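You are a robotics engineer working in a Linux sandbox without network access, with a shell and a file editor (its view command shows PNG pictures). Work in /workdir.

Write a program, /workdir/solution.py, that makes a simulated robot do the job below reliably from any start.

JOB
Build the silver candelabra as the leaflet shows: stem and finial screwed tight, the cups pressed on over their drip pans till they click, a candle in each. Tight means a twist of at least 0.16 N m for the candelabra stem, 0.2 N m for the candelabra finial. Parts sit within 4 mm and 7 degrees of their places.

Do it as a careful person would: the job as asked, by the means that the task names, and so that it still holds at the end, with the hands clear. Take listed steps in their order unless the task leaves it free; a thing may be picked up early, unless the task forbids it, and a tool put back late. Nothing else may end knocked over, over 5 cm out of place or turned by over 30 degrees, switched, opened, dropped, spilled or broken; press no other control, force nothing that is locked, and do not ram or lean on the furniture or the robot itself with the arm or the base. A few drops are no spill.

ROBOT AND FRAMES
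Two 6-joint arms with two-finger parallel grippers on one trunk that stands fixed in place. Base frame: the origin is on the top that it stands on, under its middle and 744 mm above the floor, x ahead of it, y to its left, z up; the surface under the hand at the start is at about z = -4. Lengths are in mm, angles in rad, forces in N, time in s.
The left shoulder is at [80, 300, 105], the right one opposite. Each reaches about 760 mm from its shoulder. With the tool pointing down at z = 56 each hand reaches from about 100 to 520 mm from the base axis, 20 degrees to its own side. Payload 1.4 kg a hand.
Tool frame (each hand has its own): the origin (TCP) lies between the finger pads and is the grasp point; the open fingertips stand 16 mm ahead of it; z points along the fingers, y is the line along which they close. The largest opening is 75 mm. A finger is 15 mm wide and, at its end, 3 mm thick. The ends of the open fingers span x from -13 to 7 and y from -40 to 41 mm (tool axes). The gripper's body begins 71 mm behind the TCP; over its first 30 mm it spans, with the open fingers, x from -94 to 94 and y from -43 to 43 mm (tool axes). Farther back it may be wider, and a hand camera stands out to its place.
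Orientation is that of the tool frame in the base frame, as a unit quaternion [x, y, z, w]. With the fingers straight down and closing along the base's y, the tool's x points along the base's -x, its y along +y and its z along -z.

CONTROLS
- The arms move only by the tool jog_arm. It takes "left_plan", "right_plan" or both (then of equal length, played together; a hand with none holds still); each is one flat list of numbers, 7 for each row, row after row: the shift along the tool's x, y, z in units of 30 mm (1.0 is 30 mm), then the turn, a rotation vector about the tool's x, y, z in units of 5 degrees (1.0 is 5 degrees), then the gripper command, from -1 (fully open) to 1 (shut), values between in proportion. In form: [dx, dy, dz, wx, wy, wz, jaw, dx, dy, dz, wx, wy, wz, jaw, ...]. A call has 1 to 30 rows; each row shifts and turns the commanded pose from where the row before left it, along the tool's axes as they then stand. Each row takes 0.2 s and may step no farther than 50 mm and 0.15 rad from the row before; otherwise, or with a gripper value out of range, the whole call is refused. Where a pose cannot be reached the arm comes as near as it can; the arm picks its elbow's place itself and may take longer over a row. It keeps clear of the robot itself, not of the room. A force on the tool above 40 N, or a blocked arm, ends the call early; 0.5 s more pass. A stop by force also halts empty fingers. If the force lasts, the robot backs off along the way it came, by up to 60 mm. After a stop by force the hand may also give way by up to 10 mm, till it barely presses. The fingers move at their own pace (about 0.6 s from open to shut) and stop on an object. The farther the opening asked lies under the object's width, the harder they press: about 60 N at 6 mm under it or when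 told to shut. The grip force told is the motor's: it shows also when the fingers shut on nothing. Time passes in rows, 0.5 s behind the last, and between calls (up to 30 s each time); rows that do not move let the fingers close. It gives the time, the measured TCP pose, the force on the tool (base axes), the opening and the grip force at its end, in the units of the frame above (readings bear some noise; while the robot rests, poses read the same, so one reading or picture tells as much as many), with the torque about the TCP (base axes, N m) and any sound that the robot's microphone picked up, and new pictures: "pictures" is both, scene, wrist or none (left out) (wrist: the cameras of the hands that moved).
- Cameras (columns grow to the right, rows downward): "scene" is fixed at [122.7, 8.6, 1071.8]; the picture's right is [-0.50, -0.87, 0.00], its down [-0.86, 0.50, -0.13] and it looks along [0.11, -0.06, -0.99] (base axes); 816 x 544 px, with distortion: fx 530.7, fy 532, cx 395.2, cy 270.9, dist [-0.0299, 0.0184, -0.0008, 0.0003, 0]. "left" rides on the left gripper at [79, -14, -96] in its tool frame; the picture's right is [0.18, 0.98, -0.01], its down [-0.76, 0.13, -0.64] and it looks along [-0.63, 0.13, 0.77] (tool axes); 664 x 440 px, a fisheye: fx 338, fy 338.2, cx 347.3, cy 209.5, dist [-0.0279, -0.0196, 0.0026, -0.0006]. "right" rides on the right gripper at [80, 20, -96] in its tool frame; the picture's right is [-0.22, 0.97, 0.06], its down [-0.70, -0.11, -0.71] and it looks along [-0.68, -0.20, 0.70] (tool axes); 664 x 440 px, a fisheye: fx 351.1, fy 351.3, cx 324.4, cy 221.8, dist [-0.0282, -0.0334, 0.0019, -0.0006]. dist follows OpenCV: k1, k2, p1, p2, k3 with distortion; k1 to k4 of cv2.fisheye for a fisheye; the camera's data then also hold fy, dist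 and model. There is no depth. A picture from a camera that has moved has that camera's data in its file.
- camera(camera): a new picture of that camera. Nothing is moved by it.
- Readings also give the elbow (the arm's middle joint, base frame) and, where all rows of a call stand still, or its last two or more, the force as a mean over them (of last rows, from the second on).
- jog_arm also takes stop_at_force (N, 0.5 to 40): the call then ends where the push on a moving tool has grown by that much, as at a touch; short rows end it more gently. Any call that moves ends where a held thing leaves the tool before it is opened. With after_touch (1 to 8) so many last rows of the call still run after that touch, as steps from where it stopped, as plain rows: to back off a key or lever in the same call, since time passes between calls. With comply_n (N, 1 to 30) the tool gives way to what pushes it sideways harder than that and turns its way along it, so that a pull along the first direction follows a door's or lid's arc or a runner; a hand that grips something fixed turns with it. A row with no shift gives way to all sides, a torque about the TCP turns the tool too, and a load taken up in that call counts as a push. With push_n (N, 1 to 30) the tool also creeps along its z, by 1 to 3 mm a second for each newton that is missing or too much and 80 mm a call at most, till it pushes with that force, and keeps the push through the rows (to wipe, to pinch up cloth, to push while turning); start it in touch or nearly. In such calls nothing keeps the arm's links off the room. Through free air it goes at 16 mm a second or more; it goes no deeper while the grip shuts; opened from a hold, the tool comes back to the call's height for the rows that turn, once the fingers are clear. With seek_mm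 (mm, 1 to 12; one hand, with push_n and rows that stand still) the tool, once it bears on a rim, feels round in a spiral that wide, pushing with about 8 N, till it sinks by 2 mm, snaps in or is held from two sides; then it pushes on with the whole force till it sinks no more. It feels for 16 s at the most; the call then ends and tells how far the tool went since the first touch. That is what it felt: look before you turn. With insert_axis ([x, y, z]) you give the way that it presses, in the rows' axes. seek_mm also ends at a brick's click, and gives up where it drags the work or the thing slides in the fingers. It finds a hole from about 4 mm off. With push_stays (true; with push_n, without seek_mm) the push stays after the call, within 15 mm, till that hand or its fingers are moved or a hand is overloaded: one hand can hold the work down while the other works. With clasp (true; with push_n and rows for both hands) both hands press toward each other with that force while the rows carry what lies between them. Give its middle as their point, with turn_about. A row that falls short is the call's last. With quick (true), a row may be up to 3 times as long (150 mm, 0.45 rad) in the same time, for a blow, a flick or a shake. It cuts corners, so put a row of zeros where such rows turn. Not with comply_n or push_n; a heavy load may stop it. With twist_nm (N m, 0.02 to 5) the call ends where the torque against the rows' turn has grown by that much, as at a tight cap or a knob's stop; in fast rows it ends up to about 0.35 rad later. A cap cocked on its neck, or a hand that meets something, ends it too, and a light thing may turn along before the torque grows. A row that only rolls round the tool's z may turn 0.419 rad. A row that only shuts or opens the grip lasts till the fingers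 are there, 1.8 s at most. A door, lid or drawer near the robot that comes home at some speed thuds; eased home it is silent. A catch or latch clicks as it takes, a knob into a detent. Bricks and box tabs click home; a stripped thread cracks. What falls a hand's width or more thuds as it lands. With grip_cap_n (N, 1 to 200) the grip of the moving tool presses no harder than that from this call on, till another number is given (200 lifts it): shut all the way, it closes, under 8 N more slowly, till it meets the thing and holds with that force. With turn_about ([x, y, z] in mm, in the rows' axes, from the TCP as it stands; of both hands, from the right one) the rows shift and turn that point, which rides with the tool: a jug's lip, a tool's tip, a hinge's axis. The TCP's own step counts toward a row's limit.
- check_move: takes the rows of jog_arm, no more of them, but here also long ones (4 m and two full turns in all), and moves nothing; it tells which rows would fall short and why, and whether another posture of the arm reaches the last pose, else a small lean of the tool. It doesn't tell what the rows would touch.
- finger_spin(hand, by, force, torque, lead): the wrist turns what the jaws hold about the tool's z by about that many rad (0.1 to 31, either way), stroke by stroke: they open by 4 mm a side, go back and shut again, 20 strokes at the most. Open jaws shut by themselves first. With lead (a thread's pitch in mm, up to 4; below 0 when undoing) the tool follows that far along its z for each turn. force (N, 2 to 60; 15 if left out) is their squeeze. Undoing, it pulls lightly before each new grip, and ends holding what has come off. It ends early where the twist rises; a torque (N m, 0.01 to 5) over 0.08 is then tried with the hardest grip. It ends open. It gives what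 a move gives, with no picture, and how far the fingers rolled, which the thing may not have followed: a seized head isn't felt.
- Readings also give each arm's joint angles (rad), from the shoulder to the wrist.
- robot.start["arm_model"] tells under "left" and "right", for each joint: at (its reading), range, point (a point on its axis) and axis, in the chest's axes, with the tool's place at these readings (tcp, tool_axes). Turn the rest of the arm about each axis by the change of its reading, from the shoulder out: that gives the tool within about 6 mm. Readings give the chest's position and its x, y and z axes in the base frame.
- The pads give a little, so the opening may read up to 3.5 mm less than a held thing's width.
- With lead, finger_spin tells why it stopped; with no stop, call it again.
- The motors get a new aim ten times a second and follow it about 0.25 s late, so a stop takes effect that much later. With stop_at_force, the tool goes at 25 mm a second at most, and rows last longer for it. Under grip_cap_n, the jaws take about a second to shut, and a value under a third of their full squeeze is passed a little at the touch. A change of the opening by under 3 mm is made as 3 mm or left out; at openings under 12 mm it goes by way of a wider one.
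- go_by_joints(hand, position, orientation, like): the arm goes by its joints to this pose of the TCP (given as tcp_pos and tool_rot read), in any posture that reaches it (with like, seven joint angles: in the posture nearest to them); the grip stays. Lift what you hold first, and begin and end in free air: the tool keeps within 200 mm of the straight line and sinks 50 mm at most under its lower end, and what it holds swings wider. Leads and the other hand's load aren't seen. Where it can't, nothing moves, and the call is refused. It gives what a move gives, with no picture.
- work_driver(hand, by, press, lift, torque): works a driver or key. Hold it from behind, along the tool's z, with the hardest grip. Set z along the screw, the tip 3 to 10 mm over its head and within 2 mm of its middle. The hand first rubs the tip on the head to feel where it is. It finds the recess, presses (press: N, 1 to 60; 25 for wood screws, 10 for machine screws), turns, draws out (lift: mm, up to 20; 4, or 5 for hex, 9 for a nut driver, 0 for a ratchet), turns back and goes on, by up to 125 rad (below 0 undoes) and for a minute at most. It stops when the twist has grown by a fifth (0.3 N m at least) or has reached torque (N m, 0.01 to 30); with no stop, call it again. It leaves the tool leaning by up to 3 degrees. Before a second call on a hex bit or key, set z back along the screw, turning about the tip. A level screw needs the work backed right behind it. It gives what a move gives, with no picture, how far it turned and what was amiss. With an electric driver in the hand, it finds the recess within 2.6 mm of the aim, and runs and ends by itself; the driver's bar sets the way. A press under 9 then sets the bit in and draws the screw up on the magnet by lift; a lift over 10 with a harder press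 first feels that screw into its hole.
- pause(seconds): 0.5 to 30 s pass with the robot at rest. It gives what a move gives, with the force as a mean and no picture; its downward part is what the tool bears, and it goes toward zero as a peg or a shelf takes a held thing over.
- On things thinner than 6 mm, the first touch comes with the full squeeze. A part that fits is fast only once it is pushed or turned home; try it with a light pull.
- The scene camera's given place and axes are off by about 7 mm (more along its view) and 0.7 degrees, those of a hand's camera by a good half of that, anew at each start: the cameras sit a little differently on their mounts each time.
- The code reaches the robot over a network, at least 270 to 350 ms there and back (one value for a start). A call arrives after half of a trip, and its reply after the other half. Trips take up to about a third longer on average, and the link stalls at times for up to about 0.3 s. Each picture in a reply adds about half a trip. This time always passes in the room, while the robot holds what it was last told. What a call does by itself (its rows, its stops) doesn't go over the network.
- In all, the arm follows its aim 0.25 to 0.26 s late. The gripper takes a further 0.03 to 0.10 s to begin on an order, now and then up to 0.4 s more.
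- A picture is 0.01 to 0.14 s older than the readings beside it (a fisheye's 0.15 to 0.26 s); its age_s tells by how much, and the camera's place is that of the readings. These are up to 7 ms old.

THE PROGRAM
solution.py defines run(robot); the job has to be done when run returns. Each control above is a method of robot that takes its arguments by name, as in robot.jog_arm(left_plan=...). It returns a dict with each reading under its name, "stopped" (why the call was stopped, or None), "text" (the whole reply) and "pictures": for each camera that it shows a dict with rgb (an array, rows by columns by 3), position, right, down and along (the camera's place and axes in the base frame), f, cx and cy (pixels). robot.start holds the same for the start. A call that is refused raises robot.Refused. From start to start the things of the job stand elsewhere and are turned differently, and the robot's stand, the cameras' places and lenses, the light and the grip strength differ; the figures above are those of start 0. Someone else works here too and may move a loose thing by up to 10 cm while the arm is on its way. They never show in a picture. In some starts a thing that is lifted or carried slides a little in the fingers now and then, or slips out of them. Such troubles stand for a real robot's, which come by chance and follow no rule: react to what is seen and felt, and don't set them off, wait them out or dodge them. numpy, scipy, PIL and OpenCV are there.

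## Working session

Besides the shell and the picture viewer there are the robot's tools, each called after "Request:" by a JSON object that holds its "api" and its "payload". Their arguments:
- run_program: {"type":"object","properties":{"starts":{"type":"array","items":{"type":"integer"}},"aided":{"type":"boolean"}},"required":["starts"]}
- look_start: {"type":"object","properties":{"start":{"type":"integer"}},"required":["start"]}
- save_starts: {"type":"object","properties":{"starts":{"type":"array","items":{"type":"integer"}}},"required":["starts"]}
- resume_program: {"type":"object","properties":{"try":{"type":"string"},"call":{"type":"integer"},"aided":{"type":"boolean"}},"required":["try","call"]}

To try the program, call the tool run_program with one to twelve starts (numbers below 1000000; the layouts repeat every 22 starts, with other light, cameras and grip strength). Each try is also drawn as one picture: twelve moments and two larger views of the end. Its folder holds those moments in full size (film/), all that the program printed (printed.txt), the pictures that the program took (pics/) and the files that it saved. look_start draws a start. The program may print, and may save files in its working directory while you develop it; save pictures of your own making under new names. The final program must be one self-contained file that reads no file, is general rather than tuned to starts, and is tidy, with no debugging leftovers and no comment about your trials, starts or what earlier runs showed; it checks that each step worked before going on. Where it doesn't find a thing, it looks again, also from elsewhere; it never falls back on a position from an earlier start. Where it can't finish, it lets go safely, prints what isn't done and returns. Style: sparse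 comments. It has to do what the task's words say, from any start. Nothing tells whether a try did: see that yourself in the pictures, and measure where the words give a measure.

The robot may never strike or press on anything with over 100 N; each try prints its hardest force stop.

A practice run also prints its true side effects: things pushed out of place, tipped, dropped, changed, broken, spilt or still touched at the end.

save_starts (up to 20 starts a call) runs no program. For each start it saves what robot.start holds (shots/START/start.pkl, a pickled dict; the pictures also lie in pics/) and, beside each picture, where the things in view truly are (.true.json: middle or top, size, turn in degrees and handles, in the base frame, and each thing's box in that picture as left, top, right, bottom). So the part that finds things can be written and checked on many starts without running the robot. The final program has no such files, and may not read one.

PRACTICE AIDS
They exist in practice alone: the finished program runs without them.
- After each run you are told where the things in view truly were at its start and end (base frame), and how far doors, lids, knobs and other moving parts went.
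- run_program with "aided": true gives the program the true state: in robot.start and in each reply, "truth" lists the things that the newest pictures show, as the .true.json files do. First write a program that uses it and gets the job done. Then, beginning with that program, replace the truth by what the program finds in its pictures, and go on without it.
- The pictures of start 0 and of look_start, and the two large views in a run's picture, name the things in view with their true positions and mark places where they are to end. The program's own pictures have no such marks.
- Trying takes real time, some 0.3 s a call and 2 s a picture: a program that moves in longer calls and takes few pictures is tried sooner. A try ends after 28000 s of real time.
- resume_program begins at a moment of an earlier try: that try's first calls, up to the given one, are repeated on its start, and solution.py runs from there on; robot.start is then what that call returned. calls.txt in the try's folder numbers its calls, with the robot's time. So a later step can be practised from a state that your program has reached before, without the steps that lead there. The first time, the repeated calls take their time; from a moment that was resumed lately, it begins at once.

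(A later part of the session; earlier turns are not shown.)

```bash
cd /workdir && cat src/50_room.py src/55_calibration.py 
```

```text
# ---------------------------------------------------------------- keeping clear

def finger_points():
    points = []
    for z in (16, 11, 5, -2, -9, -16, -24, -33, -43, -54):
        edge = np.interp(-z, [-16, -5, 2, 15, 30, 40, 47], [-6, -13, -18, -32, -50, -70, -94])
        for x in np.linspace(edge, 7.5, int((7.5 - edge) / (9.5 - 0.2 * z)) + 2):
            points += [(x, 0, z), (x, min(8.6 - 0.35 * z, 26), z)]
    return np.array(points)


def beads(a, b, count, radius):
    return columns(np.linspace(a, b, count), [radius])


FINGER_POINTS = finger_points()
PARKED = np.array([-0.7, -0.35, 1.8, 0.95, np.pi / 2, 0])


def arm_balls(arm, q):
    """Centres and radii of balls that cover the arm, the hand and its camera."""
    camera = (88, 17 * arm.side, -106)
    by_link = ([beads((0, -16, z), (0, 16, z), 2, 31) for z in np.linspace(0, 264, 8)],
               [beads((50, 0, 55), (245, 0, 60), 6, 36)],
               [beads((50, 0, -74), (78, 0, -74), 2, 35), beads((40, 0, -25), (40, 0, -25), 1, 30)],
               [beads((-44, 0, -95), (-44, 0, -175), 4, 32), beads(camera, camera, 1, 20),
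                beads((0, 0, -110), camera, 5, 9)] + [beads((-84, y, -74), (-3, y, -74), 5, 12) for y in (-33, 0, 33)])
    by_link = [np.vstack(balls) for balls in by_link]
    return (np.concatenate([apply(T, balls[:, :3]) for T, balls in zip(arm.links(q), by_link)], -2),
            np.concatenate([balls[:, 3] for balls in by_link]))


def robot_in(view):
    """The robot's own bodies as they stood for that view."""
    arm, other = view.arm, view.arm.other
    balls, radii = arm_balls(arm, view.joints[0])
    return [*hand_bodies(view.pose @ inv(arm.mount), view.openings[0]), (Balls(balls[:14], radii[:14]), np.eye(4)),
            *hand_bodies(other.forward(view.joints[1]), view.openings[1]),
            (Balls(*arm_balls(other, view.joints[1])), np.eye(4))]


class Room:
    """The table, the parts on it, and all else as a map of heights."""
    CELL, CORNER, SIZE = 8.0, np.array([-120.0, -920.0]), (124, 214)

    def __init__(self, arms):
        self.arms, self.parts, self.fixtures, self.rng = arms, [], [Part("mast", np.eye(4))], np.random.default_rng(1)
        ahead = table_grid(self.CELL, 0)[..., 0]
        self.set_map(0.0, np.where(ahead > 540, 300, 112) * (ahead > 60))

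    def set_map(self, table, heights):
        self.table, self.heights = table, heights
        solid = (np.arange(48) + 0.5) * self.CELL < heights[..., None]
        solid[0, 0, 0] = True
        self.gap = np.float32(ndimage.distance_transform_edt(~solid) - 0.5 * ndimage.distance_transform_edt(solid)) * self.CELL

    def cells(self, P):
        at = ((P - [*self.CORNER, self.table]) / self.CELL).astype(int)
        return tuple(np.moveaxis(np.clip(at, 0, np.array(self.gap.shape) - 1), -1, 0))

    def distance(self, P, reach, parts):
        """Distance from points to the nearest thing; beyond their reach it may be too large."""
        d = np.minimum(self.gap[self.cells(P)], P[..., 2] - self.table)
        bottom = P[..., 2] - reach
        at = np.nonzero(bottom < max((p.top for p in parts), default=0))
        order = np.argsort(bottom[at])
        at = tuple(a[order] for a in at)
        X, bottom, reach, least = P[at], bottom[at], np.broadcast_to(reach, d.shape)[at], d[at]
        for part in parts:
            offset = X[:np.searchsorted(bottom, part.top)] - part.centre
            near = np.nonzero(offset[:, 0] ** 2 + offset[:, 1] ** 2 < (part.breadth + reach[:len(offset)]) ** 2)[0]
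            if len(near):
                least[near] = np.minimum(least[near], part.shape.distance((X[near] - part.pose[:3, 3]) @ part.pose[:3, :3]))
        d[at] = least
        return d

    def clearance(self, arm, Q, opening, parts=None, now=False):
        """Room around the arm in each posture, in units of what is needed; under 0 it touches.

        Unless it is for now, the hand is empty and the other arm parked."""
        parts = [p for p in self.parts if p is not arm.part] if parts is None else parts
        tool = arm.forward(Q)
        finger = FINGER_POINTS + np.broadcast_to(opening, len(Q))[:, None, None] * [0, 0.5, 0]
        balls, radii = arm_balls(arm, Q)
        points = [balls[:, 8:], apply(tool, finger), apply(tool, finger * [1, -1, 1])]
        need = [np.where(radii[8:] > 30, 10, 6), *[1 + 0.06 * norm(FINGER_POINTS - 16 * UP)] * 2]
        if now and arm.part is not None:
            points.append(apply(tool @ arm.hold, arm.part.shape.sparse[::3]))
            need.append(np.full(points[-1].shape[1], 6))
        P, need, count = np.concatenate(points, 1), np.concatenate(need), len(radii) - 8
        size = np.r_[radii[8:], np.zeros(len(need) - count)]
        d = self.distance(P, size + 5 * need, parts + self.fixtures)
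        other = arm.other
        coarse = np.r_[:count, count:len(need):9]
        postures = np.array([other.joints(), *other.next_postures] if now else [PARKED])
        theirs = arm_balls(other, postures)[0].reshape(-1, 3)
        for centres, radius, which in ((theirs, np.tile(radii, len(postures)) + 8, coarse),
                                       (balls[:, :14], radii[:14] + 5, coarse[14:]),
                                       (np.array([a.base - 70 * UP for a in self.arms]), 42, coarse[8:])):
            A, B = P[:, which], np.swapaxes(centres, -1, -2)
            squares = (A * A).sum(-1, keepdims=True) - 2 * A @ B + (B * B).sum(-2, keepdims=True)
            d[:, which] = np.minimum(d[:, which], (np.sqrt(np.abs(squares)) - radius).min(-1))
        return ((d - size) / need).min(1)

    def route(self, arm, goal, tried=0):
        """Corners of a joint path to the goal."""
        start, rng = arm.joints(), np.random.default_rng(tried)
        if play(goal) < 0:
            raise Failed("the goal is out of reach")
        opening = max(arm.opening, arm.jaw)
        ends = self.clearance(arm, np.array([start, goal]), opening, now=True)

        def shortfall(corners):
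            Q = np.vstack([np.linspace(a, b, int(np.abs((a - b) * [2, 2, 2, 1, 1, 1]).max() / 0.08) + 2)
                           for a, b in zip(corners, corners[1:])])
            wanted = np.minimum(ends[0] + 8 * norm(Q - start), ends[1] + 8 * norm(Q - goal)) - 0.5
            return np.max(np.minimum(wanted, 3) - self.clearance(arm, Q, opening, now=True))

        best = (shortfall([start, goal]) if not tried else np.inf, [start, goal])
        for attempt in range(150):
            if best[0] <= attempt / 100:
                break
            shares = np.array([[0.5]] if attempt % 2 else [[0.15], [0.85]])
            vias = start + shares * (goal - start)
            vias += min(1, 0.2 + attempt / 40) * (rng.normal(0, 0.35, vias.shape) + [0, -0.5, -0.15, 0, 0, 0])
            vias = np.clip(vias, np.maximum(LOW + 0.1, [-9, -0.6, 0.5, -9, -9, -9]), HIGH - 0.1)
            corners = [start, *vias, goal]
            if np.abs(arm.inverse(arm.forward(vias)) - vias).max() < 1e-3:
                best = min(best, (shortfall(corners), corners), key=lambda b: b[0])
        if best[0] > 2.7:
            raise Failed("there is no clear way")
        return np.array(best[1])

    def viewpoints(self, arm, focus, rate, near=165, far=340, now=True):
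        """Clear postures whose camera has the focus in view, best first, and their costs."""
        count = 5000
        Q = self.rng.uniform([-0.8, 0.2, 1.5, -0.3, 0.6, -1.8], [0.8, 0.2, 1.5, 2.2, 2.54, 1.8], (count, 6))
        Q[:, 0] += arm.side * heading(focus - arm.base)
        R = (arm.forward(Q) @ arm.mount)[:, :3, :3]
        ray = unit(self.rng.uniform([-0.45, -0.42, 1], [0.45, -0.15, 1], (count, 3)))
        eyes = focus - (R @ ray[..., None])[..., 0] * self.rng.uniform(near, far, (count, 1))
        Q = arm.inverse(frame(R, eyes) @ inv(arm.mount))
        Q, eyes = Q[strain(Q) < 5], eyes[strain(Q) < 5]
        cost = rate(eyes) + strain(Q) + 0.1 * norm(Q - arm.joints())
        best = np.argsort(cost)[:300]
        Q, eyes, cost = Q[best], eyes[best], cost[best]
        room = self.clearance(arm, Q, arm.opening, now=now) if len(Q) else cost
        cost = cost + 0.3 * np.maximum(5 - room, 0)
        best = np.argsort(np.where(room > 2.9, cost, np.inf))[:(room > 2.9).sum()]
        return Q[best], eyes[best], cost[best]


# ---------------------------------------------------------------- choosing holds

BACK = frame(p=(0, 0, -45))


def strain(q):
    """The cost of postures near the joints' ends or stretched out."""
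    stretched = np.maximum(0.62 - q[..., 2], 0) / 0.2 + np.maximum(np.abs(q[..., 4] - np.pi / 2) - 0.9, 0) / 0.3
    return np.where(play(q) > 0.04, np.maximum(1 - play(q) / 0.25, 0) ** 2 + stretched ** 2, np.inf)


def crowding(clearance):
    return np.maximum(2.5 - clearance, 0) ** 2 / 3 + 8 * np.maximum(0.3 - clearance, 0)


def hold_costs(room, arm, part, pose, lift, wanted=True, holds=None):
    """What it costs this arm to have the part at that pose in each grasp, and to come and go."""
    grasps = GRASPS[part.kind]
    tool, opening = (pose @ grasps.poses, grasps.opening) if holds is None else (pose @ holds, np.array([arm.opening + 12]))
    Q = arm.inverse(np.stack([tool, tool @ BACK, shifted(tool, lift * UP)]))
    cost = strain(Q).max(0) + (tool[..., 2, 1] / 0.25) ** 2 * (0.6 < tilt(pose) < 2.5)
    cost[~np.broadcast_to(wanted, len(cost))] = np.inf
    cost[(cost > 9) | (tool[..., 2, 2] > 0.2)] = np.inf
    others = [p for p in room.parts if p is not part and norm(p.centre - pose[:3, 3]) < 450]
    for q, parts in ((Q[0], others + [Part(part.kind, pose)]), (Q[1], others), (Q[2], others)):
        places = np.argwhere(cost < 20)
        for first in range(0, len(places), 100):
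            at = tuple(places[first:first + 100].T)
            cost[at] += crowding(room.clearance(arm, q[at], opening[at[0]], parts))
    return np.where(cost < 20, cost, np.inf)


# ---------------------------------------------------------------- calibration on the grain of the table

def table_grid(step, z):
    x, y = (np.arange(a + step / 2, a + n * Room.CELL, step) for a, n in zip(Room.CORNER, Room.SIZE))
    return np.stack(np.broadcast_arrays(x[:, None], y, z), -1)


def grain(view, scale, wood_only):
    """The picture's texture at that scale, and where it is valid."""
    colour = np.log(blur(view.rgb.astype(np.float32), 1.5) + 8)
    mask = view.usable()
    if wood_only:
        mask = cv2.erode(mask & (colour[..., 0] - colour[..., 2] > 0.1) & (colour[..., 0] > 4.5), np.ones((5, 5)))
    mask = mask.astype(np.float32)
    shade = np.log(view.rgb @ np.float32([0, 0.5, 1]) + 12) * mask

    def smooth(image, sigma):
        return blur(image, sigma * scale) / (blur(mask, sigma * scale) + 1e-6)

    band = (smooth(shade, 0.8) - smooth(shade, 3.5)) * mask
    return np.dstack([band / np.sqrt(smooth(band * band, 3.5) + 1e-4), mask])


def slip(a, b, reach):
    """Where the middle of patch a lies in patch b, and how sharply in each direction."""
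    match = cv2.matchTemplate(b, a[reach:-reach, reach:-reach], cv2.TM_CCORR_NORMED)
    _, top, _, (j, i) = cv2.minMaxLoc(match)
    if top < 0.55 or not (0 < i < 2 * reach and 0 < j < 2 * reach):
        return None
    c = match[i - 1:i + 2, j - 1:j + 2].astype(float)
    mixed = (c[0, 2] + c[2, 0] - c[2, 2] - c[0, 0]) / 4
    bend, axes = np.linalg.eigh([[2 * top - c[0, 1] - c[2, 1], mixed], [mixed, 2 * top - c[1, 0] - c[1, 2]]])
    fine = axes @ (axes.T @ [c[2, 1] - c[0, 1], c[1, 2] - c[1, 0]] / (2 * np.maximum(bend, 0.005)))
    return np.clip(fine, -1, 1) + [i - reach, j - reach], (axes * np.sqrt(np.maximum(bend - 0.02, 0.001) * 2 / (1.05 - top))).T


def ties(views, table, scale, half, reach):
    """Pairs of rays from two views that meet the same spot of the table."""
    sites = table_grid(scale * 12 + 12, table).reshape(-1, 3)
    steps = np.arange(-half - reach, half + reach + 1) * scale
    window = np.stack(np.broadcast_arrays(steps[:, None], steps, 0), -1).reshape(-1, 3)
    seen = [[] for _ in sites]
    for n, view in enumerate(views):
        texture, rays = grain(view, scale, scale < 3), view.eye - sites
        good = np.nonzero((sample(texture, view.project(sites[None]))[0, :, 1] > 0.9) & (unit(rays)[:, 2] > 0.45))[0]
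        if len(good):
            for k, patch in zip(good, sample(texture, view.project(sites[good, None] + window))):
                if patch[:, 1].mean() > 0.7:
                    seen[k].append((rays[k, 2] / norm(rays[k]) ** 2, n, patch[:, 0].reshape(len(steps), -1).copy()))
    found = []
    for site, patches in zip(sites, seen):
        patches.sort(key=lambda p: -p[0])
        for (_, m, a), (_, n, b) in zip(patches, patches[1:]):
            if (match := slip(a, b, reach)) is not None:
                found.append(([m, n], [views[m].local(site), views[n].local(site + [*match[0] * scale, 0])], match[1] / scale))
    if len(found) < 100:
        raise Stuck("the table shows too little texture")
    return [np.array(a) for a in zip(*found)]


def calibrate(arms, views):
    """Finds how the arms and cameras are mounted, the joints' offsets and their flex. Returns the table's height."""
    per_arm = np.r_[np.array([0.5, 0.5, 0.8, 2.5, 2, 2.5]) * DEG, [3.5] * 3, [0.3 * DEG] * 3, [0.4] * 6,
                    10, 3, 3, 0.3 * DEG, 0.8 * DEG]
    per_view = np.array([0.1, 0.1, 0.1, 0.12, 0.2, 0.16]) * DEG
    sigma = np.r_[np.tile(per_arm, 2), 6, np.tile(per_view, len(views))]
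    x, guess = np.zeros(len(sigma)), -4.0

    def place_views():
        rates = np.zeros((len(views), 6, len(x)))
        for n, (view, rate) in enumerate(zip(views, rates)):
            arm, k, own = view.arm, 23 * arms.index(view.arm), slice(47 + 6 * n, 53 + 6 * n)
            arm.root, bend = displaced(np.eye(4), np.r_[x[k + 18:k + 23], 0], arm.base), arm.bend(view.joints[0])
            q = view.joints[0] + x[k:k + 6] + x[k + 12:k + 18] * bend + x[own]
            mount, tool = displaced(arm.mount, x[k + 6:k + 12], arm.mount[:3, 3]), arm.forward(q)
            view.pose = tool @ mount
            rate[:, own] = J = arm.jacobian(q, mount[:3, 3]).T
            rate[:, k:k + 23], rate[2, 46] = np.hstack([J, np.kron(np.eye(2), tool[:3, :3]), J * bend, np.eye(6, 5)]), -1
            rate[:3, k + 21:k + 23] = np.cross(np.eye(2, 3), view.eye - arm.base).T
        return rates.reshape(-1, len(x))

    rates = place_views()
    for scale, half, reach, limits in ((4, 10, 12, (20, 10, 5, 3, 2)), (2, 12, 5, (10, 5, 3, 2)), (1, 14, 3, (5, 3, 2, 2))):
        pairs, rays, sharpness = ties(views, guess + x[46], scale, half, reach)
        for limit in limits:
            poses = np.array([v.pose for v in views])[pairs]
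            heights, d = poses[..., 2, 3:] - guess - x[46], (poses[..., :3, :3] @ rays[..., None])[..., 0]
            d *= -heights / d[..., 2:]
            gap = -np.diff((poses[..., :3, 3] + d)[..., :2], axis=1)
            moves = np.eye(3)[:2] + (d[..., :2] / heights)[..., None] * UP
            J = np.concatenate([moves, np.cross(d[..., None, :], moves)], -1) * np.array([1, -1])[:, None, None]
            J[..., 2] -= gap / (2 * heights)
            J, gap = sharpness[:, None] @ J, (sharpness @ gap.swapaxes(1, 2))[..., 0]
            weight = 1 / (1 + (norm(gap) / limit) ** 2)
            A = np.zeros((len(pairs), 2, len(views), 6), np.float32)
            A[np.arange(len(pairs))[:, None], :, pairs] = J * weight[:, None, None, None]
            A = A.reshape(2 * len(pairs), -1).astype(float)
            x -= np.linalg.solve(rates.T @ (A.T @ A) @ rates + np.diag(sigma ** -2),
                                 rates.T @ (A.T @ (gap * weight[:, None]).ravel()) + x / sigma ** 2)
            rates = place_views()
    for arm, own in zip(arms, x[:46].reshape(2, 23)):
        arm.offset, arm.flex = own[:6], arm.flex * (1 + own[12:18])
        arm.mount = displaced(arm.mount, own[6:12], arm.mount[:3, 3])
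    for view in views:
        view.joints = [view.joints[0] + view.arm.offset, view.joints[1] + view.arm.other.offset]
        view.clutter, view.mask = robot_in(view), None
    return guess + x[46]
```

```bash
cd /workdir && cat src/56_ground.py src/58_search.py
```

```text
# ---------------------------------------------------------------- telling things from the ground

STEP = 2
TONE_LOW, TONE_BIN, TONE_BINS = np.array([2.2, -0.9, -1.1]), np.array([0.06, 0.012, 0.016]), (60, 140, 130)


def tones(view):
    """Log brightness, red over green and blue over green, without the camera's cast."""
    L = np.log(blur(view.rgb.astype(np.float32), 0.7) + 10)
    return np.dstack([L[..., 1], L[..., 0] - L[..., 1], L[..., 2] - L[..., 1]]) - view.arm.cast


def tone_bins(values):
    return np.ravel_multi_index(np.moveaxis(((values - TONE_LOW) / TONE_BIN).astype(int), -1, 0), TONE_BINS, "clip")


def from_above(view, P):
    """Where the points lie in the picture, and how well it shows them from above."""
    uv, rays = view.project(P), view.eye - P
    return uv, sample(view.usable(), uv) * np.maximum(unit(rays)[..., 2], 0) ** 2 * np.minimum(300 / norm(rays), 1.5)


def flatten(view, image, z):
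    """The image as a map of the level z, and its weight."""
    uv, weight = from_above(view, table_grid(Room.CELL, z))
    fine = cv2.resize(np.dstack([uv, cv2.erode(weight, None)]).astype(np.float32), None, None, *[Room.CELL / STEP] * 2)
    return sample(image, fine[..., :2]), fine[..., 2]


def disc(diameter):
    return cv2.getStructuringElement(cv2.MORPH_ELLIPSE, (diameter // STEP | 1,) * 2)


def grown(mask, by):
    return (cv2.dilate if by > 0 else cv2.erode)(mask.astype(np.uint8), disc(2 * abs(by))) > 0


def to_map(P):
    return (P[..., :2] - Room.CORNER) / STEP - 0.5


def map_cell(P):
    return tuple(np.clip(to_map(P).round(), 0, np.array(Room.SIZE) * Room.CELL / STEP - 1).astype(int).T)


def from_map(cells):
    return (np.asarray(cells) + 0.5) * STEP + Room.CORNER


def footprint(parts, margin):
    mask = np.zeros([int(n * Room.CELL / STEP) for n in Room.SIZE], np.uint8)
    for part in parts:
        cv2.fillConvexPoly(mask, cv2.convexHull(to_map(apply(part.pose, part.shape.sparse))[:, ::-1].round().astype(np.int32)), 1)
    return grown(mask, margin)


def rectangles(mask, z):
    """Poses and sizes of the large patches of a mask, largest first."""
    labels = ndimage.label(grown(grown(mask, -4), 4))[0]
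    areas = np.bincount(labels.ravel())[1:] * STEP ** 2
    for k in np.argsort(-areas)[:(areas > 8000).sum()]:
        middle, size, angle = cv2.minAreaRect(from_map(np.argwhere(labels == k + 1)).astype(np.float32))
        yield frame(about(2, (angle + 90 * (size[0] < size[1])) * DEG), [*middle, z]), sorted(size, reverse=True)


def balance(arm, views, table):
    """Takes the camera's colour cast from the dark blue of the trays."""
    P = table_grid(Room.CELL, table)
    ahead = (np.abs(P[..., :2] - [330, 0]) < [190, 560]).all(-1)
    spots = [(tones(view), *from_above(view, P)) for view in views]
    values = np.vstack([sample(image, uv)[ahead & (weight > 0.1)] for image, uv, weight in spots])
    light, red, blue = (values - np.percentile(values, [65, 65, 35], axis=0).diagonal()).T
    trays = values[(blue - red > 0.38) & (-1.3 < light) & (light < -0.3)]
    if len(trays):
        arm.cast += (np.median(trays, axis=0) - [0, -0.13, 0.28]) * [0, 1, 1]


def fit_trays(views, poses):
    """Which tray is which, and which way round; in doubt the racks face away from the other tray."""
    options = []
    for pose in poses:
        near = [copy.copy(view) for view in best_views(views, pose[:3, 3], 5)]
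        pose = fit(near, Shape(slab(324, -114, 114, 0, 8)), pose, freedom([4, 4, 0], [0, 0, 1.5]))[0]
        outward, scored = unit(pose[:3, 3] - np.mean(poses, 0)[:3, 3]), []
        for (kind, rack), turn in itertools.product((("pan tray", -1), ("arm tray", 1)), (0, np.pi)):
            tray = Part(kind, pose @ frame(about(2, turn)))
            scored.append((evidence(near, *tray.body) + 0.015 * rack * outward @ tray.pose[:3, 1], tray))
        options.append(scored)
    choices = [c for c in itertools.product(*options) if len({tray.kind for _, tray in c}) == len(c)]
    return [tray for _, tray in max(choices, key=lambda c: sum(score for score, _ in c))]


class Ground:
    """The table, the trays and the mats: where they are and what colours they have."""

    def __init__(self, arms, views, table):
        for arm in arms:
            balance(arm, [v for v in views if v.arm is arm], table)
        sums = 0
        for view in views:
            _, red, blue = np.moveaxis(tones(view), -1, 0)
            layers = np.dstack([grain(view, 1.2, False)[..., 0], (blue - red > 0.2) & (blue > 0.08),
                                (red < -0.14) & (blue < 0.03)])
            flat, w = flatten(view, layers, table)
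            sums += np.dstack([flat, w * flat[..., 0] ** 2, w, np.ones_like(w)]) * w[..., None]
        t, blue, green, tt, ww, w = np.moveaxis(sums, -1, 0)
        # Only the grain of the table itself agrees between the views.
        agreement = blur(t * t - tt, 3) / (blur(w * w - ww, 3) + 0.02)
        labels = ndimage.label(grown(grown(grown(agreement > 0.3, 20), -24), 4))[0]
        hull = cv2.convexHull(cv2.findNonZero(np.uint8(labels == np.bincount(labels.ravel())[1:].argmax() + 1)))
        self.table, self.top = table, grown(cv2.fillConvexPoly(np.zeros(w.shape, np.uint8), hull, 1), 6)
        blue, green = (a / (w + 0.05) * grown(self.top, 40) for a in (blue, green))
        self.trays = fit_trays(views, [pose for pose, size in rectangles(blue > 0.6, table) if size[0] > 250][:2])
        self.mats = [Part("mat", pose, Shape(slab(size[0] - 4, 2 - size[1] / 2, size[1] / 2 - 2, 0, 6)))
                     for pose, size in rectangles(grown(grown(green > 0.6, 10), -10), table)]
        self.wood = self.top & (agreement > 0.3) & ~footprint(self.trays + self.mats, 8)
        self.fixtures = self.trays + self.mats + [Part("plate", frame(p=[60, y, table])) for y in (-300, 300)]
        self.fixtures.append(Part("mast", frame(p=table * UP)))
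        self.on_mats = footprint(self.mats, -4) & (green < 0.4)
        self.pattern = np.float32(t / (w + 0.05) * self.wood)
        self.surprise = {arm: self.learn([v for v in views if v.arm is arm], (self.wood, blue > 0.7, green > 0.8))
                         for arm in arms}

    def learn(self, views, masks):
        """A table of how unlike the ground each colour is."""
        counts = np.zeros((len(masks), np.prod(TONE_BINS)), np.float32)
        for view in views:
            flat, w = flatten(view, tones(view), self.table)
            for count, mask in zip(counts, masks):
                count += np.bincount(tone_bins(flat[grown(mask, -2) & (w > 0.08)]), minlength=len(count))
        surprise = np.ones(counts.shape[1], np.float32)
        for count in counts[counts.sum(1) > 500]:
            density = np.log(ndimage.gaussian_filter(count.reshape(TONE_BINS), 1).ravel() + 1e-6)
            usual = np.average(density, weights=count)
            surprise = np.minimum(surprise, np.clip((usual - density - 1.5) / 3, 0, 1))
        return surprise.astype(np.float32)

    def things(self, view, bodies):
        """For each pixel, how much it is unlike the ground, red, and near a glint; and its weight."""
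        values, edges = tones(view), copy.copy(view).tensor()[..., 0]
        red, odd = np.clip((values[..., 1] - 0.35) / 0.25, 0, 1), self.surprise[view.arm][tone_bins(values)]
        weight = view.usable().copy()
        for shape, pose in (p.body for p in self.trays + self.mats):
            ends = shape.creases[:, None, :3] + shape.creases[:, None, 3:6] * [[-3], [3]]
            cv2.polylines(weight, view.project(apply(pose, ends)).round().astype(np.int32), False, 0, 5)
        for shape, pose in bodies:
            cv2.fillConvexPoly(weight, cv2.convexHull(view.project(apply(pose, shape.sparse)).astype(np.int32)), 0)
        silver = (0.55 * odd + 0.45 * edges / (edges + 3)) * (1 - cv2.dilate(red, None))
        glint = cv2.morphologyEx(values[..., 0], cv2.MORPH_TOPHAT, np.ones((11, 11)))
        glint = cv2.dilate(glint * (1 - cv2.dilate(red, np.ones((7, 7)))) * weight, np.ones((7, 7)))
        return np.dstack([silver, red, np.clip((glint - 0.11) / 0.28, 0, 1), np.ones_like(odd)]) * weight[..., None]

    def register(self, view):
        """Corrects a later view's pose by the grain of the table."""
        texture = grain(view, np.clip(450 / (view.eye[2] - self.table), 1.2, 3), False)[..., 0]
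        flat, w = flatten(view, texture, self.table)
        valid, rates, gaps = self.wood & (w > 0.1), [], []
        for i, j in 10 * np.argwhere(cv2.blur(np.float32(valid), (29, 29))[20:-20:10, 20:-20:10] > 0.7) + 20:
            patch = np.s_[i - 17:i + 18, j - 17:j + 18]
            if (match := slip(self.pattern[patch], flat[patch] * valid[patch], 6)) is not None:
                ray = np.r_[from_map([i, j]), self.table] - view.eye
                moves = np.eye(3)[:2] - ray[:2, None] / ray[2] * UP
                rates.append(match[1] @ np.c_[moves, np.cross(ray, moves)] / STEP)
                gaps.append(-match[1] @ match[0])
        if len(gaps) > 5:
            free, x = freedom(2, 0.35), np.zeros(6)
            for limit in (20, 8, 4, 2, 2):
                weight = 1 / (1 + (norm(rates @ free @ x - gaps)[:, None] / limit) ** 2)
                A = (rates @ free * weight[..., None]).reshape(-1, 6)
                x = np.linalg.solve(A.T @ A + np.eye(6), A.T @ (gaps * weight).ravel())
            view.pose = displaced(view.pose, free @ x, view.eye)
        return view

    def covered(self, parts, size):
        """Where unknown things of at least that size hide the table."""
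        holes = self.top & ~grown(grown(self.wood, 8), -8) & ~footprint(self.fixtures + parts, 12)
        return grown(grown(holes, -size // 2), int(0.7 * size)) & holes

    def heights(self, parts):
        """How high the things may be that are no business of the robot's: those on the mats, and the leaflets."""
        thin = int(Room.CELL / STEP)
        on_mats = self.on_mats & ~footprint(parts, 8)
        inside = ndimage.distance_transform_edt(grown(grown(ndimage.binary_fill_holes(on_mats), -6), 6)) * STEP
        large = self.covered(parts, 100)
        rows = np.arange(len(large))[:, None]
        depth = (rows - np.maximum.accumulate(np.where(large, 0, rows))) * STEP
        leaning = np.where(table_grid(STEP, 0)[..., 0] > 380, np.minimum(15 + 2.5 * depth, 270), 110)
        heights = np.maximum(large * leaning, (inside > 0) * np.minimum(35 + 3 * inside, 85))
        return heights.reshape(Room.SIZE[0], thin, -1, thin).max((1, 3))


def best_views(views, point, count):
    """Views that show the point well and from different sides."""
    merit = np.array([np.sqrt(from_above(v, point + 12 * np.array([[[1, 0, 0], [-1, 1, 0], [-1, -1, 0], UP]]))[1]).mean()
                      / norm(v.eye - point) ** 0.5 for v in views])
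    ways, chosen = unit([v.eye - point for v in views]), []
    while len(chosen) < count and merit.max() > 1e-6:
        chosen.append(merit.argmax())
        merit *= np.minimum(1, norm(ways - ways[chosen[-1]]) / 0.5) ** 0.5
    return [views[k] for k in chosen]


# ---------------------------------------------------------------- finding the parts

NEEDED = {"foot": 1, "candle": 4, "pan": 4, "hub": 1, "stem": 1, "arm": 4, "finial": 1, "cup": 4}
PLAIN = {"foot": 0.26, "candle": 0.42, "pan": 0.3, "hub": 0.18, "stem": 0.17, "arm": 0.2, "finial": 0.17, "cup": 0.18}
RESTS = {"foot": [0], "candle": [0, 90], "pan": [0, 180], "hub": [0], "stem": [0, 94], "arm": [0, 80, 100, -80, -100],
         "finial": [0, 87], "cup": [0, 77, 97, 180]}
LEVELS = np.array([8, 15, 23, 34, 60])
PIXEL, TILE, SLIDE = 1.25, 44, 26
SHIFTS = np.stack(np.meshgrid(*[np.arange(-22, 23, 2)] * 2, np.arange(-3, 19, 3), indexing="ij"), -1)


@functools.cache
def resting(kind):
    """The poses in which a part can rest over the origin, and the map cells that its bulk covers in each."""
    shape, poses = SHAPES[kind], []
    for angle in RESTS[kind]:
        count = 9 if kind == "hub" else int(shape.radius) if angle % 180 or kind == "arm" else 1
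        R = about(2, np.arange(count) * 2 * np.pi / (36 if kind == "hub" else count)) @ about(0, angle * DEG)
        poses += list(frame(R, -(R @ shape.centre) * [1, 1, 0] - (shape.skin @ R[0, 2]).min() * UP))
    bulk = shape.sparse[np.linspace(0, len(shape.sparse) - 1, 40).astype(int)]
    return np.array(poses), np.round(apply(np.array(poses), bulk * (1 if kind == "arm" else [0.7, 0.7, 1]))[..., :2] / STEP).astype(int)


@functools.lru_cache(3000)
def outline(kind, direction):
    shape = SHAPES[kind]
    P, T, w = shape.edges(shape.centre + 350 * unit(direction), 2)
    some = np.linspace(0, len(P) - 1, min(len(P), 90)).astype(int)
    return np.float32([P[some], P[some] + T[some]]), np.float32(w[some] / w[some].sum())


class Glimpse:
    """A view's edges around a point, sorted by direction, so that outlines can be slid over them."""

    def __init__(self, view, centre):
        self.eye, self.centre, self.half = view.eye, centre, 68 + SLIDE
        z = unit(centre - view.eye)
        x = unit(np.cross(view.pose[:3, 1], z))
        self.axes, steps = np.array([x, np.cross(z, x), z]), np.arange(-self.half, self.half + 1)[:, None] * PIXEL
        uv, flat = view.project(centre + steps * x + steps[:, None] * self.axes[1]), copy.copy(view)
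        flat.rgb, flat.valid, flat.edges = sample(view.rgb, uv), sample(view.usable(), uv), None
        energy, a, b, _ = np.moveaxis(flat.tensor(), -1, 0)
        layers = []
        for angle in np.arange(8) * np.pi / 8:
            aligned = a * np.float32(np.cos(2 * angle)) + b * np.float32(np.sin(2 * angle))
            g, step = (np.maximum(energy + aligned, 0) / 2) ** 0.75, np.round([np.sin(angle), np.cos(angle)]).astype(int)
            peak = (g >= np.roll(g, step, (0, 1))) & (g >= np.roll(g, -step, (0, 1)))
            layer = cv2.dilate(peak * np.clip(aligned / (energy + 1e-9), 0, 1) ** 3 * g / (g + 0.7), None)
            layers.append(blur(layer, 0.8) - 0.7 * blur(layer, 5))
        self.windows = np.lib.stride_tricks.sliding_window_view(np.array(layers), (2 * SLIDE + 1,) * 2, (1, 2))
        self.shifts = np.clip(self.pixels(centre + SHIFTS).round().astype(int) + SLIDE, 0, 2 * SLIDE) @ [1, 2 * SLIDE + 1]

    def pixels(self, P):
        X = (P - self.eye) @ self.axes.T
        return X[..., :2] / X[..., 2:] * (norm(self.centre - self.eye) / PIXEL)

    def support(self, kind, pose):
        """How well the part's outline meets edges, for each of the shifts."""
        ends, w = outline(kind, tuple(np.round(-7 * self.axes[2] @ pose[:3, :3])))
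        at, ahead = self.pixels(apply(pose, ends))
        direction = (np.round(heading(ahead - at) * 8 / np.pi).astype(int) + 4) % 8
        u, v = np.clip(at.round().astype(int) + self.half - SLIDE, 0, 2 * (self.half - SLIDE)).T
        return (w @ self.windows[direction, v, u].reshape(len(w), -1))[self.shifts]


def guesses(views, table, maps, tiles, kinds):
    """For each kind, likely poses with their support, best first."""
    found, reach = {kind: [] for kind in kinds}, len(SHIFTS) // 2
    windows = np.lib.stride_tricks.sliding_window_view(np.pad(maps, [(60, 60), (60, 60), (0, 0)]), SHIFTS.shape[:2], (0, 1))
    for cell in tiles:
        origin, glimpses = np.r_[from_map(cell), table], None
        for kind in kinds:
            (poses, bulk), best = resting(kind), []
            rows, cols = np.moveaxis(bulk + cell + 60 - reach, -1, 0)
            cover = windows[rows, cols, int(kind == "candle")].mean(1)
            tops = cover.max((1, 2))
            for k in np.argsort(-tops)[:min(60, (tops > 0.75).sum())]:
                glimpses = glimpses or [Glimpse(v, origin + 20 * UP) for v in best_views(views, origin + 15 * UP, 4)]
                pose = shifted(poses[k], origin)
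                score = sum((g.support(kind, pose) for g in glimpses), 0 * SHIFTS[..., 0]) / (len(glimpses) + 1)
                score += 0.5 * np.minimum(cover[k, ..., None] - 0.9, 0)
                best.append((score.max(), shifted(pose, SHIFTS.reshape(-1, 3)[score.argmax()])))
            found[kind] += sorted(best, key=lambda b: -b[0])[:2]
    return {kind: sorted(found[kind], key=lambda b: -b[0]) for kind in kinds}


def peaks(image, least, count):
    """Map cells whose tiles cover the highest parts of the image."""
    image, cells, half = image.copy(), [], TILE // STEP // 2
    while len(cells) < count and image.max() > least:
        cells.append(np.array(np.unravel_index(image.argmax(), image.shape)))
        i, j = np.maximum(cells[-1], half)
        image[i - half:i + half + 1, j - half:j + half + 1] = 0
    return cells


def gaps(part, other):
    return other.shape.distance(apply(inv(other.pose) @ part.pose, part.shape.sparse))


def overlap(part, others):
    """Whether the part would lie within one of the others."""
    return any(np.clip(2 - gaps(a, b), 0, 6).mean() > 0.4 for p in others for a, b in ((part, p), (p, part))
               if norm(p.centre - part.centre) < p.shape.radius + part.shape.radius)


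class Chart:
    """Views of the table, and what they agree on at each height over it."""

    def __init__(self, ground, views, bodies=()):
        self.ground, self.views, self.bodies = ground, [], bodies
        self.sums = np.zeros((len(LEVELS), *ground.top.shape, 4), np.float32)
        for view in views:
            self.add(view)

    def add(self, view):
        self.views.append(view)
        things = self.ground.things(view, self.bodies)
        for total, z in zip(self.sums, LEVELS):
            flat, w = flatten(view, things, self.ground.table + z)
            total += flat * w[..., None]

    def maps(self):
        best = 0
        for total in self.sums:
            best = np.maximum(best, total[..., :3] / (total[..., 3:] - total[..., 1:2] * np.float32([0.8, 0, 0.8]) + 0.05))
        return best

    def merit(self, part, others):
        """Fits the part to the views; from about 1 on it is plainly there."""
        near = [v.around(part.centre, part.shape.radius + 35) for v in best_views(self.views, part.centre, 5)]
        others = [p for p in others if gaps(part, p).min() < 60 or p.placed]
        bodies = [p.body for p in others]
        part.pose, score = fit(near, *part.body, freedom(3, 7), bodies, stages=(2.0, 1.2, 0.9, 0.8), thin=2)
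        P = apply(part.pose, part.shape.sparse)
        seen = sum(np.mean(sample(v.valid, v.project(P[None]))[0] & ~concealed(P, v.eye, bodies)) for v in near)
        gap = np.min([P[:, 2] - self.ground.table] + [gaps(part, p) for p in others])
        racked = part.kind in ("candle", "arm", "pan") and tilt(part.pose) < 0.3
        misfit = max(gap - 5, 0 if racked else -3 - gap, 0)
        return score / PLAIN[part.kind] * min(1, seen / 2.2) ** 0.5 - 0.08 * misfit

    def glints(self, known, doubt):
        """Where silver may lie that is not known yet."""
        taken = footprint([p for p in known if p not in self.ground.trays + self.ground.mats], 10)
        return blur(np.minimum(self.maps()[..., 2], 0.8) * ~taken, 3) - doubt

    def search(self, wanted, known, doubt, count=80):
        """Finds up to so many parts of each kind, large ones first. Also returns the near misses."""
        found, unsure, maps = [], [], self.maps()
        there = np.clip((np.dstack([maps[..., ::2].max(-1), maps[..., 1]]) - 0.14) / 0.22, 0, 1)
        for kinds in (["foot"], ["candle"], ["pan", "hub", "stem", "arm", "finial", "cup"]):
            promise = (blur(np.minimum(maps[..., ::2], 0.4).mean(-1), 14) - 2 * doubt - footprint(known, 50) if kinds == ["foot"] else
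                       blur(maps[..., 1], 2) - doubt if kinds == ["candle"] else self.glints(known + found, doubt))
            tiles = peaks(promise, 0.14, count if len(kinds) > 1 else 25)
            for kind, options in guesses(self.views, self.ground.table, there, tiles, [k for k in kinds if wanted.get(k)]).items():
                tried = []
                for part in (Part(kind, pose) for _, pose in options):
                    sure = [p for p in known + found if p.kind in NEEDED] + [p for merit, p in tried if merit > 1.25]
                    if len(tried) < 3 * wanted[kind] + 4 and not overlap(part, sure):
                        cell = map_cell(part.centre)
                        dull = max(0.6 - maps[cell][2], 0) * (kind in ("stem", "finial", "cup"))
                        tried.append((self.merit(part, known + found) - doubt[cell] / 2 - dull, part))
                for merit, part in sorted(tried, key=lambda t: -t[0]):
                    part.merit = merit
                    if merit > 0.7 and not overlap(part, [p for p in known + found if p.kind in NEEDED]):
                        enough = sum(p.kind == kind for p in found) == wanted[kind]
                        (found if merit > 1 and not enough else unsure).append(part)
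        return found, unsure
```

```bash
cd /workdir && cat src/70_hands.py
```

```text
# ---------------------------------------------------------------- looking round

LOOKOUTS = ((-0.1, 1.75, 1.44, 2.1, -1.88), (0.12, 1.27, 1.35, 1.05, 1.95),
            (-0.3, 1.66, 1.43, 1.44, 0.15), (0.1, 1.35, 1.43, 1.25, -0.7))
SWEEP = {"left": np.linspace(1.2, -0.8, 12), "right": np.linspace(1.2, -1.5, 16)}


class Eyes:
    def __init__(self, robot):
        self.arms = [Arm(name, robot) for name in SIDE]
        self.arms[0].other, self.arms[1].other = self.arms[::-1]
        self.room, self.ground, self.doubt = Room(self.arms), None, None

    def look(self, arm):
        arm.send([], 1, pictures="wrist")
        view = View(arm.reply["pictures"][arm.name])
        view.arm, view.pose = arm, arm.pose() @ arm.mount
        view.joints, view.openings = [arm.joints(), arm.other.joints()], [arm.opening, arm.other.opening]
        view.clutter = robot_in(view)
        return view

    def move(self, arm, q):
        arm.correct(-arm.correction)
        for tried in range(3):
            if not arm.aim_known:
                arm.settle()
            try:
                path = arm.rows_through(self.room.route(arm, q, tried))
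                arm.bias *= np.exp(-2 * norm(q - arm.joints()))
                arm.follow(path, rest=0)
                arm.settle()
                return arm.learn(q)
            except Lost:
                raise
            except Failed:
                if tried == 2:
                    raise

    def reach(self, arm, tool):
        arm.correct(-arm.correction)
        self.move(arm, arm.inverse(tool))

    def park(self, arm):
        arm.next_postures = arm.other.next_postures = []
        if np.abs(arm.joints() - PARKED).max() > 0.1:
            self.move(arm, PARKED)

    def sweep(self):
        views = []
        for arm in self.arms:
            self.park(arm)
            arm.grip(14, 200, rest=1)
        for arm in self.arms:
            for k, turn in enumerate(SWEEP[arm.name]):
                q = np.r_[turn, LOOKOUTS[k % 4]]
                if self.room.clearance(arm, q[None], arm.opening, now=True)[0] > 1.5:
                    with contextlib.suppress(Failed):
                        self.move(arm, q)
                        views.append(self.look(arm))
            self.park(arm)
        return views

    def peek(self, point, count=2, near=200):
        """Views of a point from near by, from above and from different sides."""
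        views = []

        def rate(eyes):
            way = unit(eyes - point)
            alike = sum(np.maximum(0.6 - norm(way - unit(v.eye - point)), 0) for v in views)
            line = point + (eyes - point)[:, None] * np.linspace(0.12, 0.7, 12)[:, None]
            blocked = (self.room.distance(line, 20, self.room.parts + self.room.fixtures) < 10).any(1)
            return norm(eyes - point) / 150 + 4 * np.maximum(0.8 - way[:, 2], 0) + 4 * alike + 2 * blocked

        for _ in range(count):
            options = []
            for arm in self.arms:
                if norm(point - arm.base) < 950:
                    Q, _, cost = self.room.viewpoints(arm, point, rate, near, near + 260, now=False)
                    options += [(c, arm, q) for c, q in zip(cost[:1], Q)]
            if options:
                _, arm, q = min(options, key=lambda o: o[0])
                with contextlib.suppress(Failed):
                    self.park(arm.other)
                    self.move(arm, q)
                    views.append(self.ground.register(self.look(arm)))
        return views

    def missing(self):
        return {kind: count - sum(p.kind == kind for p in self.room.parts) for kind, count in NEEDED.items()}

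    def explore(self):
        room, views = self.room, self.sweep()
        self.ground = ground = Ground(self.arms, views, calibrate(self.arms, views))
        spots = table_grid(STEP, 0)[..., :2]
        from_arms, from_trays = (np.min([norm(spots - p[:2]) for p in points], 0) for points in (
            [a.base for a in self.arms], [np.array([300, -150]), *(p.centre for p in ground.trays)]))
        self.doubt = np.float32(0.4 * grown(ground.covered([], 190), -10) + 0.3 * footprint(ground.mats, -20) + ~grown(ground.top, 20)
                                + np.maximum(from_arms - 620, 0) / 600 + np.maximum(from_trays - 380, 0) / 400)
        room.fixtures, chart = ground.fixtures, Chart(ground, views)
        room.parts, unsure = chart.search(NEEDED, room.fixtures, self.doubt)
        room.set_map(ground.table, ground.heights(room.parts + unsure))
        self.seek(chart, [p.centre for p in unsure if self.missing()[p.kind]], self.doubt, 14)
        room.set_map(ground.table, ground.heights(room.parts))

    def seek(self, chart, hints, doubt, patience):
        """Has a closer look at the likeliest spots till nothing is missing."""
        room, spots = self.room, table_grid(STEP, 0)[..., :2]
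        seen, chart.bodies = np.zeros(doubt.shape, bool), [p.body for p in room.parts if p.top > room.table + 60]
        for _ in range(patience):
            if not any(self.missing().values()):
                break
            hints = [h for h in hints if not seen[map_cell(h)] and all(norm(h - p.centre) > 20 for p in room.parts)]
            promise = chart.glints(room.parts + room.fixtures, doubt) + 0.35 * np.exp(-blur(chart.sums[1, ..., 3], 8) / 0.3)
            spot = hints.pop(0)[:2] if hints else spots.reshape(-1, 2)[np.argmax(promise - 2 * seen)]
            for view in self.peek(np.r_[spot, room.table + 15]):
                chart.add(view)
            away = norm(spots - spot)
            seen |= away < 60
            room.parts += chart.search(self.missing(), room.parts + room.fixtures, np.minimum(doubt, 0.1) + (away > 130), 14)[0]

    def find_again(self, where):
        """Looks for what is missing: round that point, then all over the table."""
        room, chart = self.room, Chart(self.ground, [], [p.body for p in self.room.parts if p.placed])
        for view in self.peek(np.r_[where[:2], room.table + 15], 3, 270):
            chart.add(view)
        doubt = self.doubt + np.maximum(norm(table_grid(STEP, 0)[..., :2] - where[:2]) - 130, 0) / 500
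        for patience in (2, 12):
            found, unsure = chart.search(self.missing(), room.parts + room.fixtures, doubt, 40)
            room.parts += found
            self.seek(chart, [p.centre for p in unsure if self.missing()[p.kind]], doubt, patience)
            if patience == 12 or not any(self.missing().values()):
                return
            doubt = self.doubt
            for view in self.sweep():
                chart.add(self.ground.register(view))


# ---------------------------------------------------------------- handling parts

class Hands(Eyes):
    def neighbours(self, *parts):
        return [p.body for p in self.room.parts + self.room.fixtures if p not in parts and gaps(parts[0], p).min() < 120]

    def pick(self, arm, part, grasp, lift=40):
        grasps = GRASPS[part.kind]
        self.park(arm.other)
        arm.jaw = grasps.opening[grasp[0]]
        self.reach(arm, part.pose @ grasps.poses[grasp] @ BACK)
        view = self.look(arm)
        pose, score = fit([view], *part.body, freedom([3.5, 3.5, 1.2], [1.5, 1.5, 4]), self.neighbours(part))
        if score < 0.8 * PLAIN[part.kind]:
            raise Lost(part, part.centre)
        arm.correct(part.centre - apply(pose, part.shape.centre))
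        part.pose = shifted(pose, arm.correction)
        tool = part.pose @ grasps.poses[grasp]
        arm.follow(arm.line(tool @ frame(p=-22 * UP), 8) + arm.line(tool, 6, tool @ frame(p=-22 * UP)), rest=1)
        arm.trim(tool, (0, 0, 10), (2, 2, 1.5, 3, 3, 3), 2)
        arm.grip(0, grasps.force, rest=3)
        if abs(arm.opening - grasps.width[grasp[0]]) > 3:
            self.let_go(arm, grasps.opening[grasp[0]])
            raise Lost(part, part.centre)
        arm.part, arm.hold, arm.width = part, inv(arm.pose()) @ part.pose, arm.opening
        arm.hold[1, 3] -= apply(arm.hold, grasps.poses[grasp][:3, 3])[1]
        part.placed, part.seat = False, None
        if lift:
            arm.follow(arm.line(shifted(arm.pose(), lift * UP), 8))
        self.find_hold(arm, self.look(arm), 2)

    def find_hold(self, arm, view, doubt=1.0):
        """Sees how the part sits between the fingers; if it has slid, tries more widely."""
        part, tool, best = arm.part, arm.pose(), (None, -1)
        for turn in (0, 0, -15, 15, -32, 32, -55, 55):
            free = freedom(doubt * np.array([1.5, 0.6, 1.5]), doubt * np.array([1.2, 3, 1.2]), tool[:3, :3])
            hold = turned(arm.hold, about(1, turn * DEG), 8 * UP)
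            found = fit([view], part.shape, tool @ hold, free, [p.body for p in self.room.parts if p.placed], apply(inv(hold), 8 * UP))
            best, doubt = found if found[1] > 1.15 * best[1] else best, 3
            if best[1] > PLAIN[part.kind]:
                break
        part.pose, arm.hold = best[0], inv(tool) @ best[0]
        return best[1]

    def let_go(self, arm, opening=None):
        opening = opening or arm.opening + (10 if arm.opening < 12 else 16)
        arm.part = None
        arm.relax()
        arm.grip(opening)
        arm.follow(arm.line(arm.pose() @ BACK, 9))

    def turn_for(self, arm, pose, lift, extra=lambda tools: 0):
        """Picks, of the part's equal turns, the one in which the arm best brings it to that pose."""
        count = GRASPS[arm.part.kind].poses.shape[1]
        holds = frame(about(2, np.arange(count) * 2 * np.pi / count)) @ inv(arm.hold)
        cost = hold_costs(self.room, arm, arm.part, pose, lift, holds=holds[None])[0] + extra(pose @ holds)
        arm.hold = inv(holds[cost.argmin()])
        return cost.min()

    def put_down(self, arm, pose):
        part = arm.part
        self.reach(arm, shifted(pose, 30 * UP) @ inv(arm.hold))
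        self.find_hold(arm, self.look(arm))
        tool = pose @ inv(arm.hold)
        arm.follow(arm.line(shifted(tool, 7 * UP), 6))
        arm.trim(shifted(tool, 7 * UP), tolerance=(6, 6, 3, 2, 2, 2), tries=2)
        path = arm.line(shifted(arm.pose(), (tool[2, 3] - 2 - arm.pose()[2, 3]) * UP), 2.5)
        arm.follow(path, np.linspace(0, 1 + part.weight, len(path)))
        part.pose = shifted(pose, (arm.pose() - tool)[:3, 3] * [1, 1, 0])
        self.let_go(arm)
        part.pose, score = fit([self.look(arm)], *part.body, freedom([5, 5, 1], [2, 2, 8]), self.neighbours(part))
        if score < PLAIN[part.kind]:
            raise Lost(part, part.centre)
```

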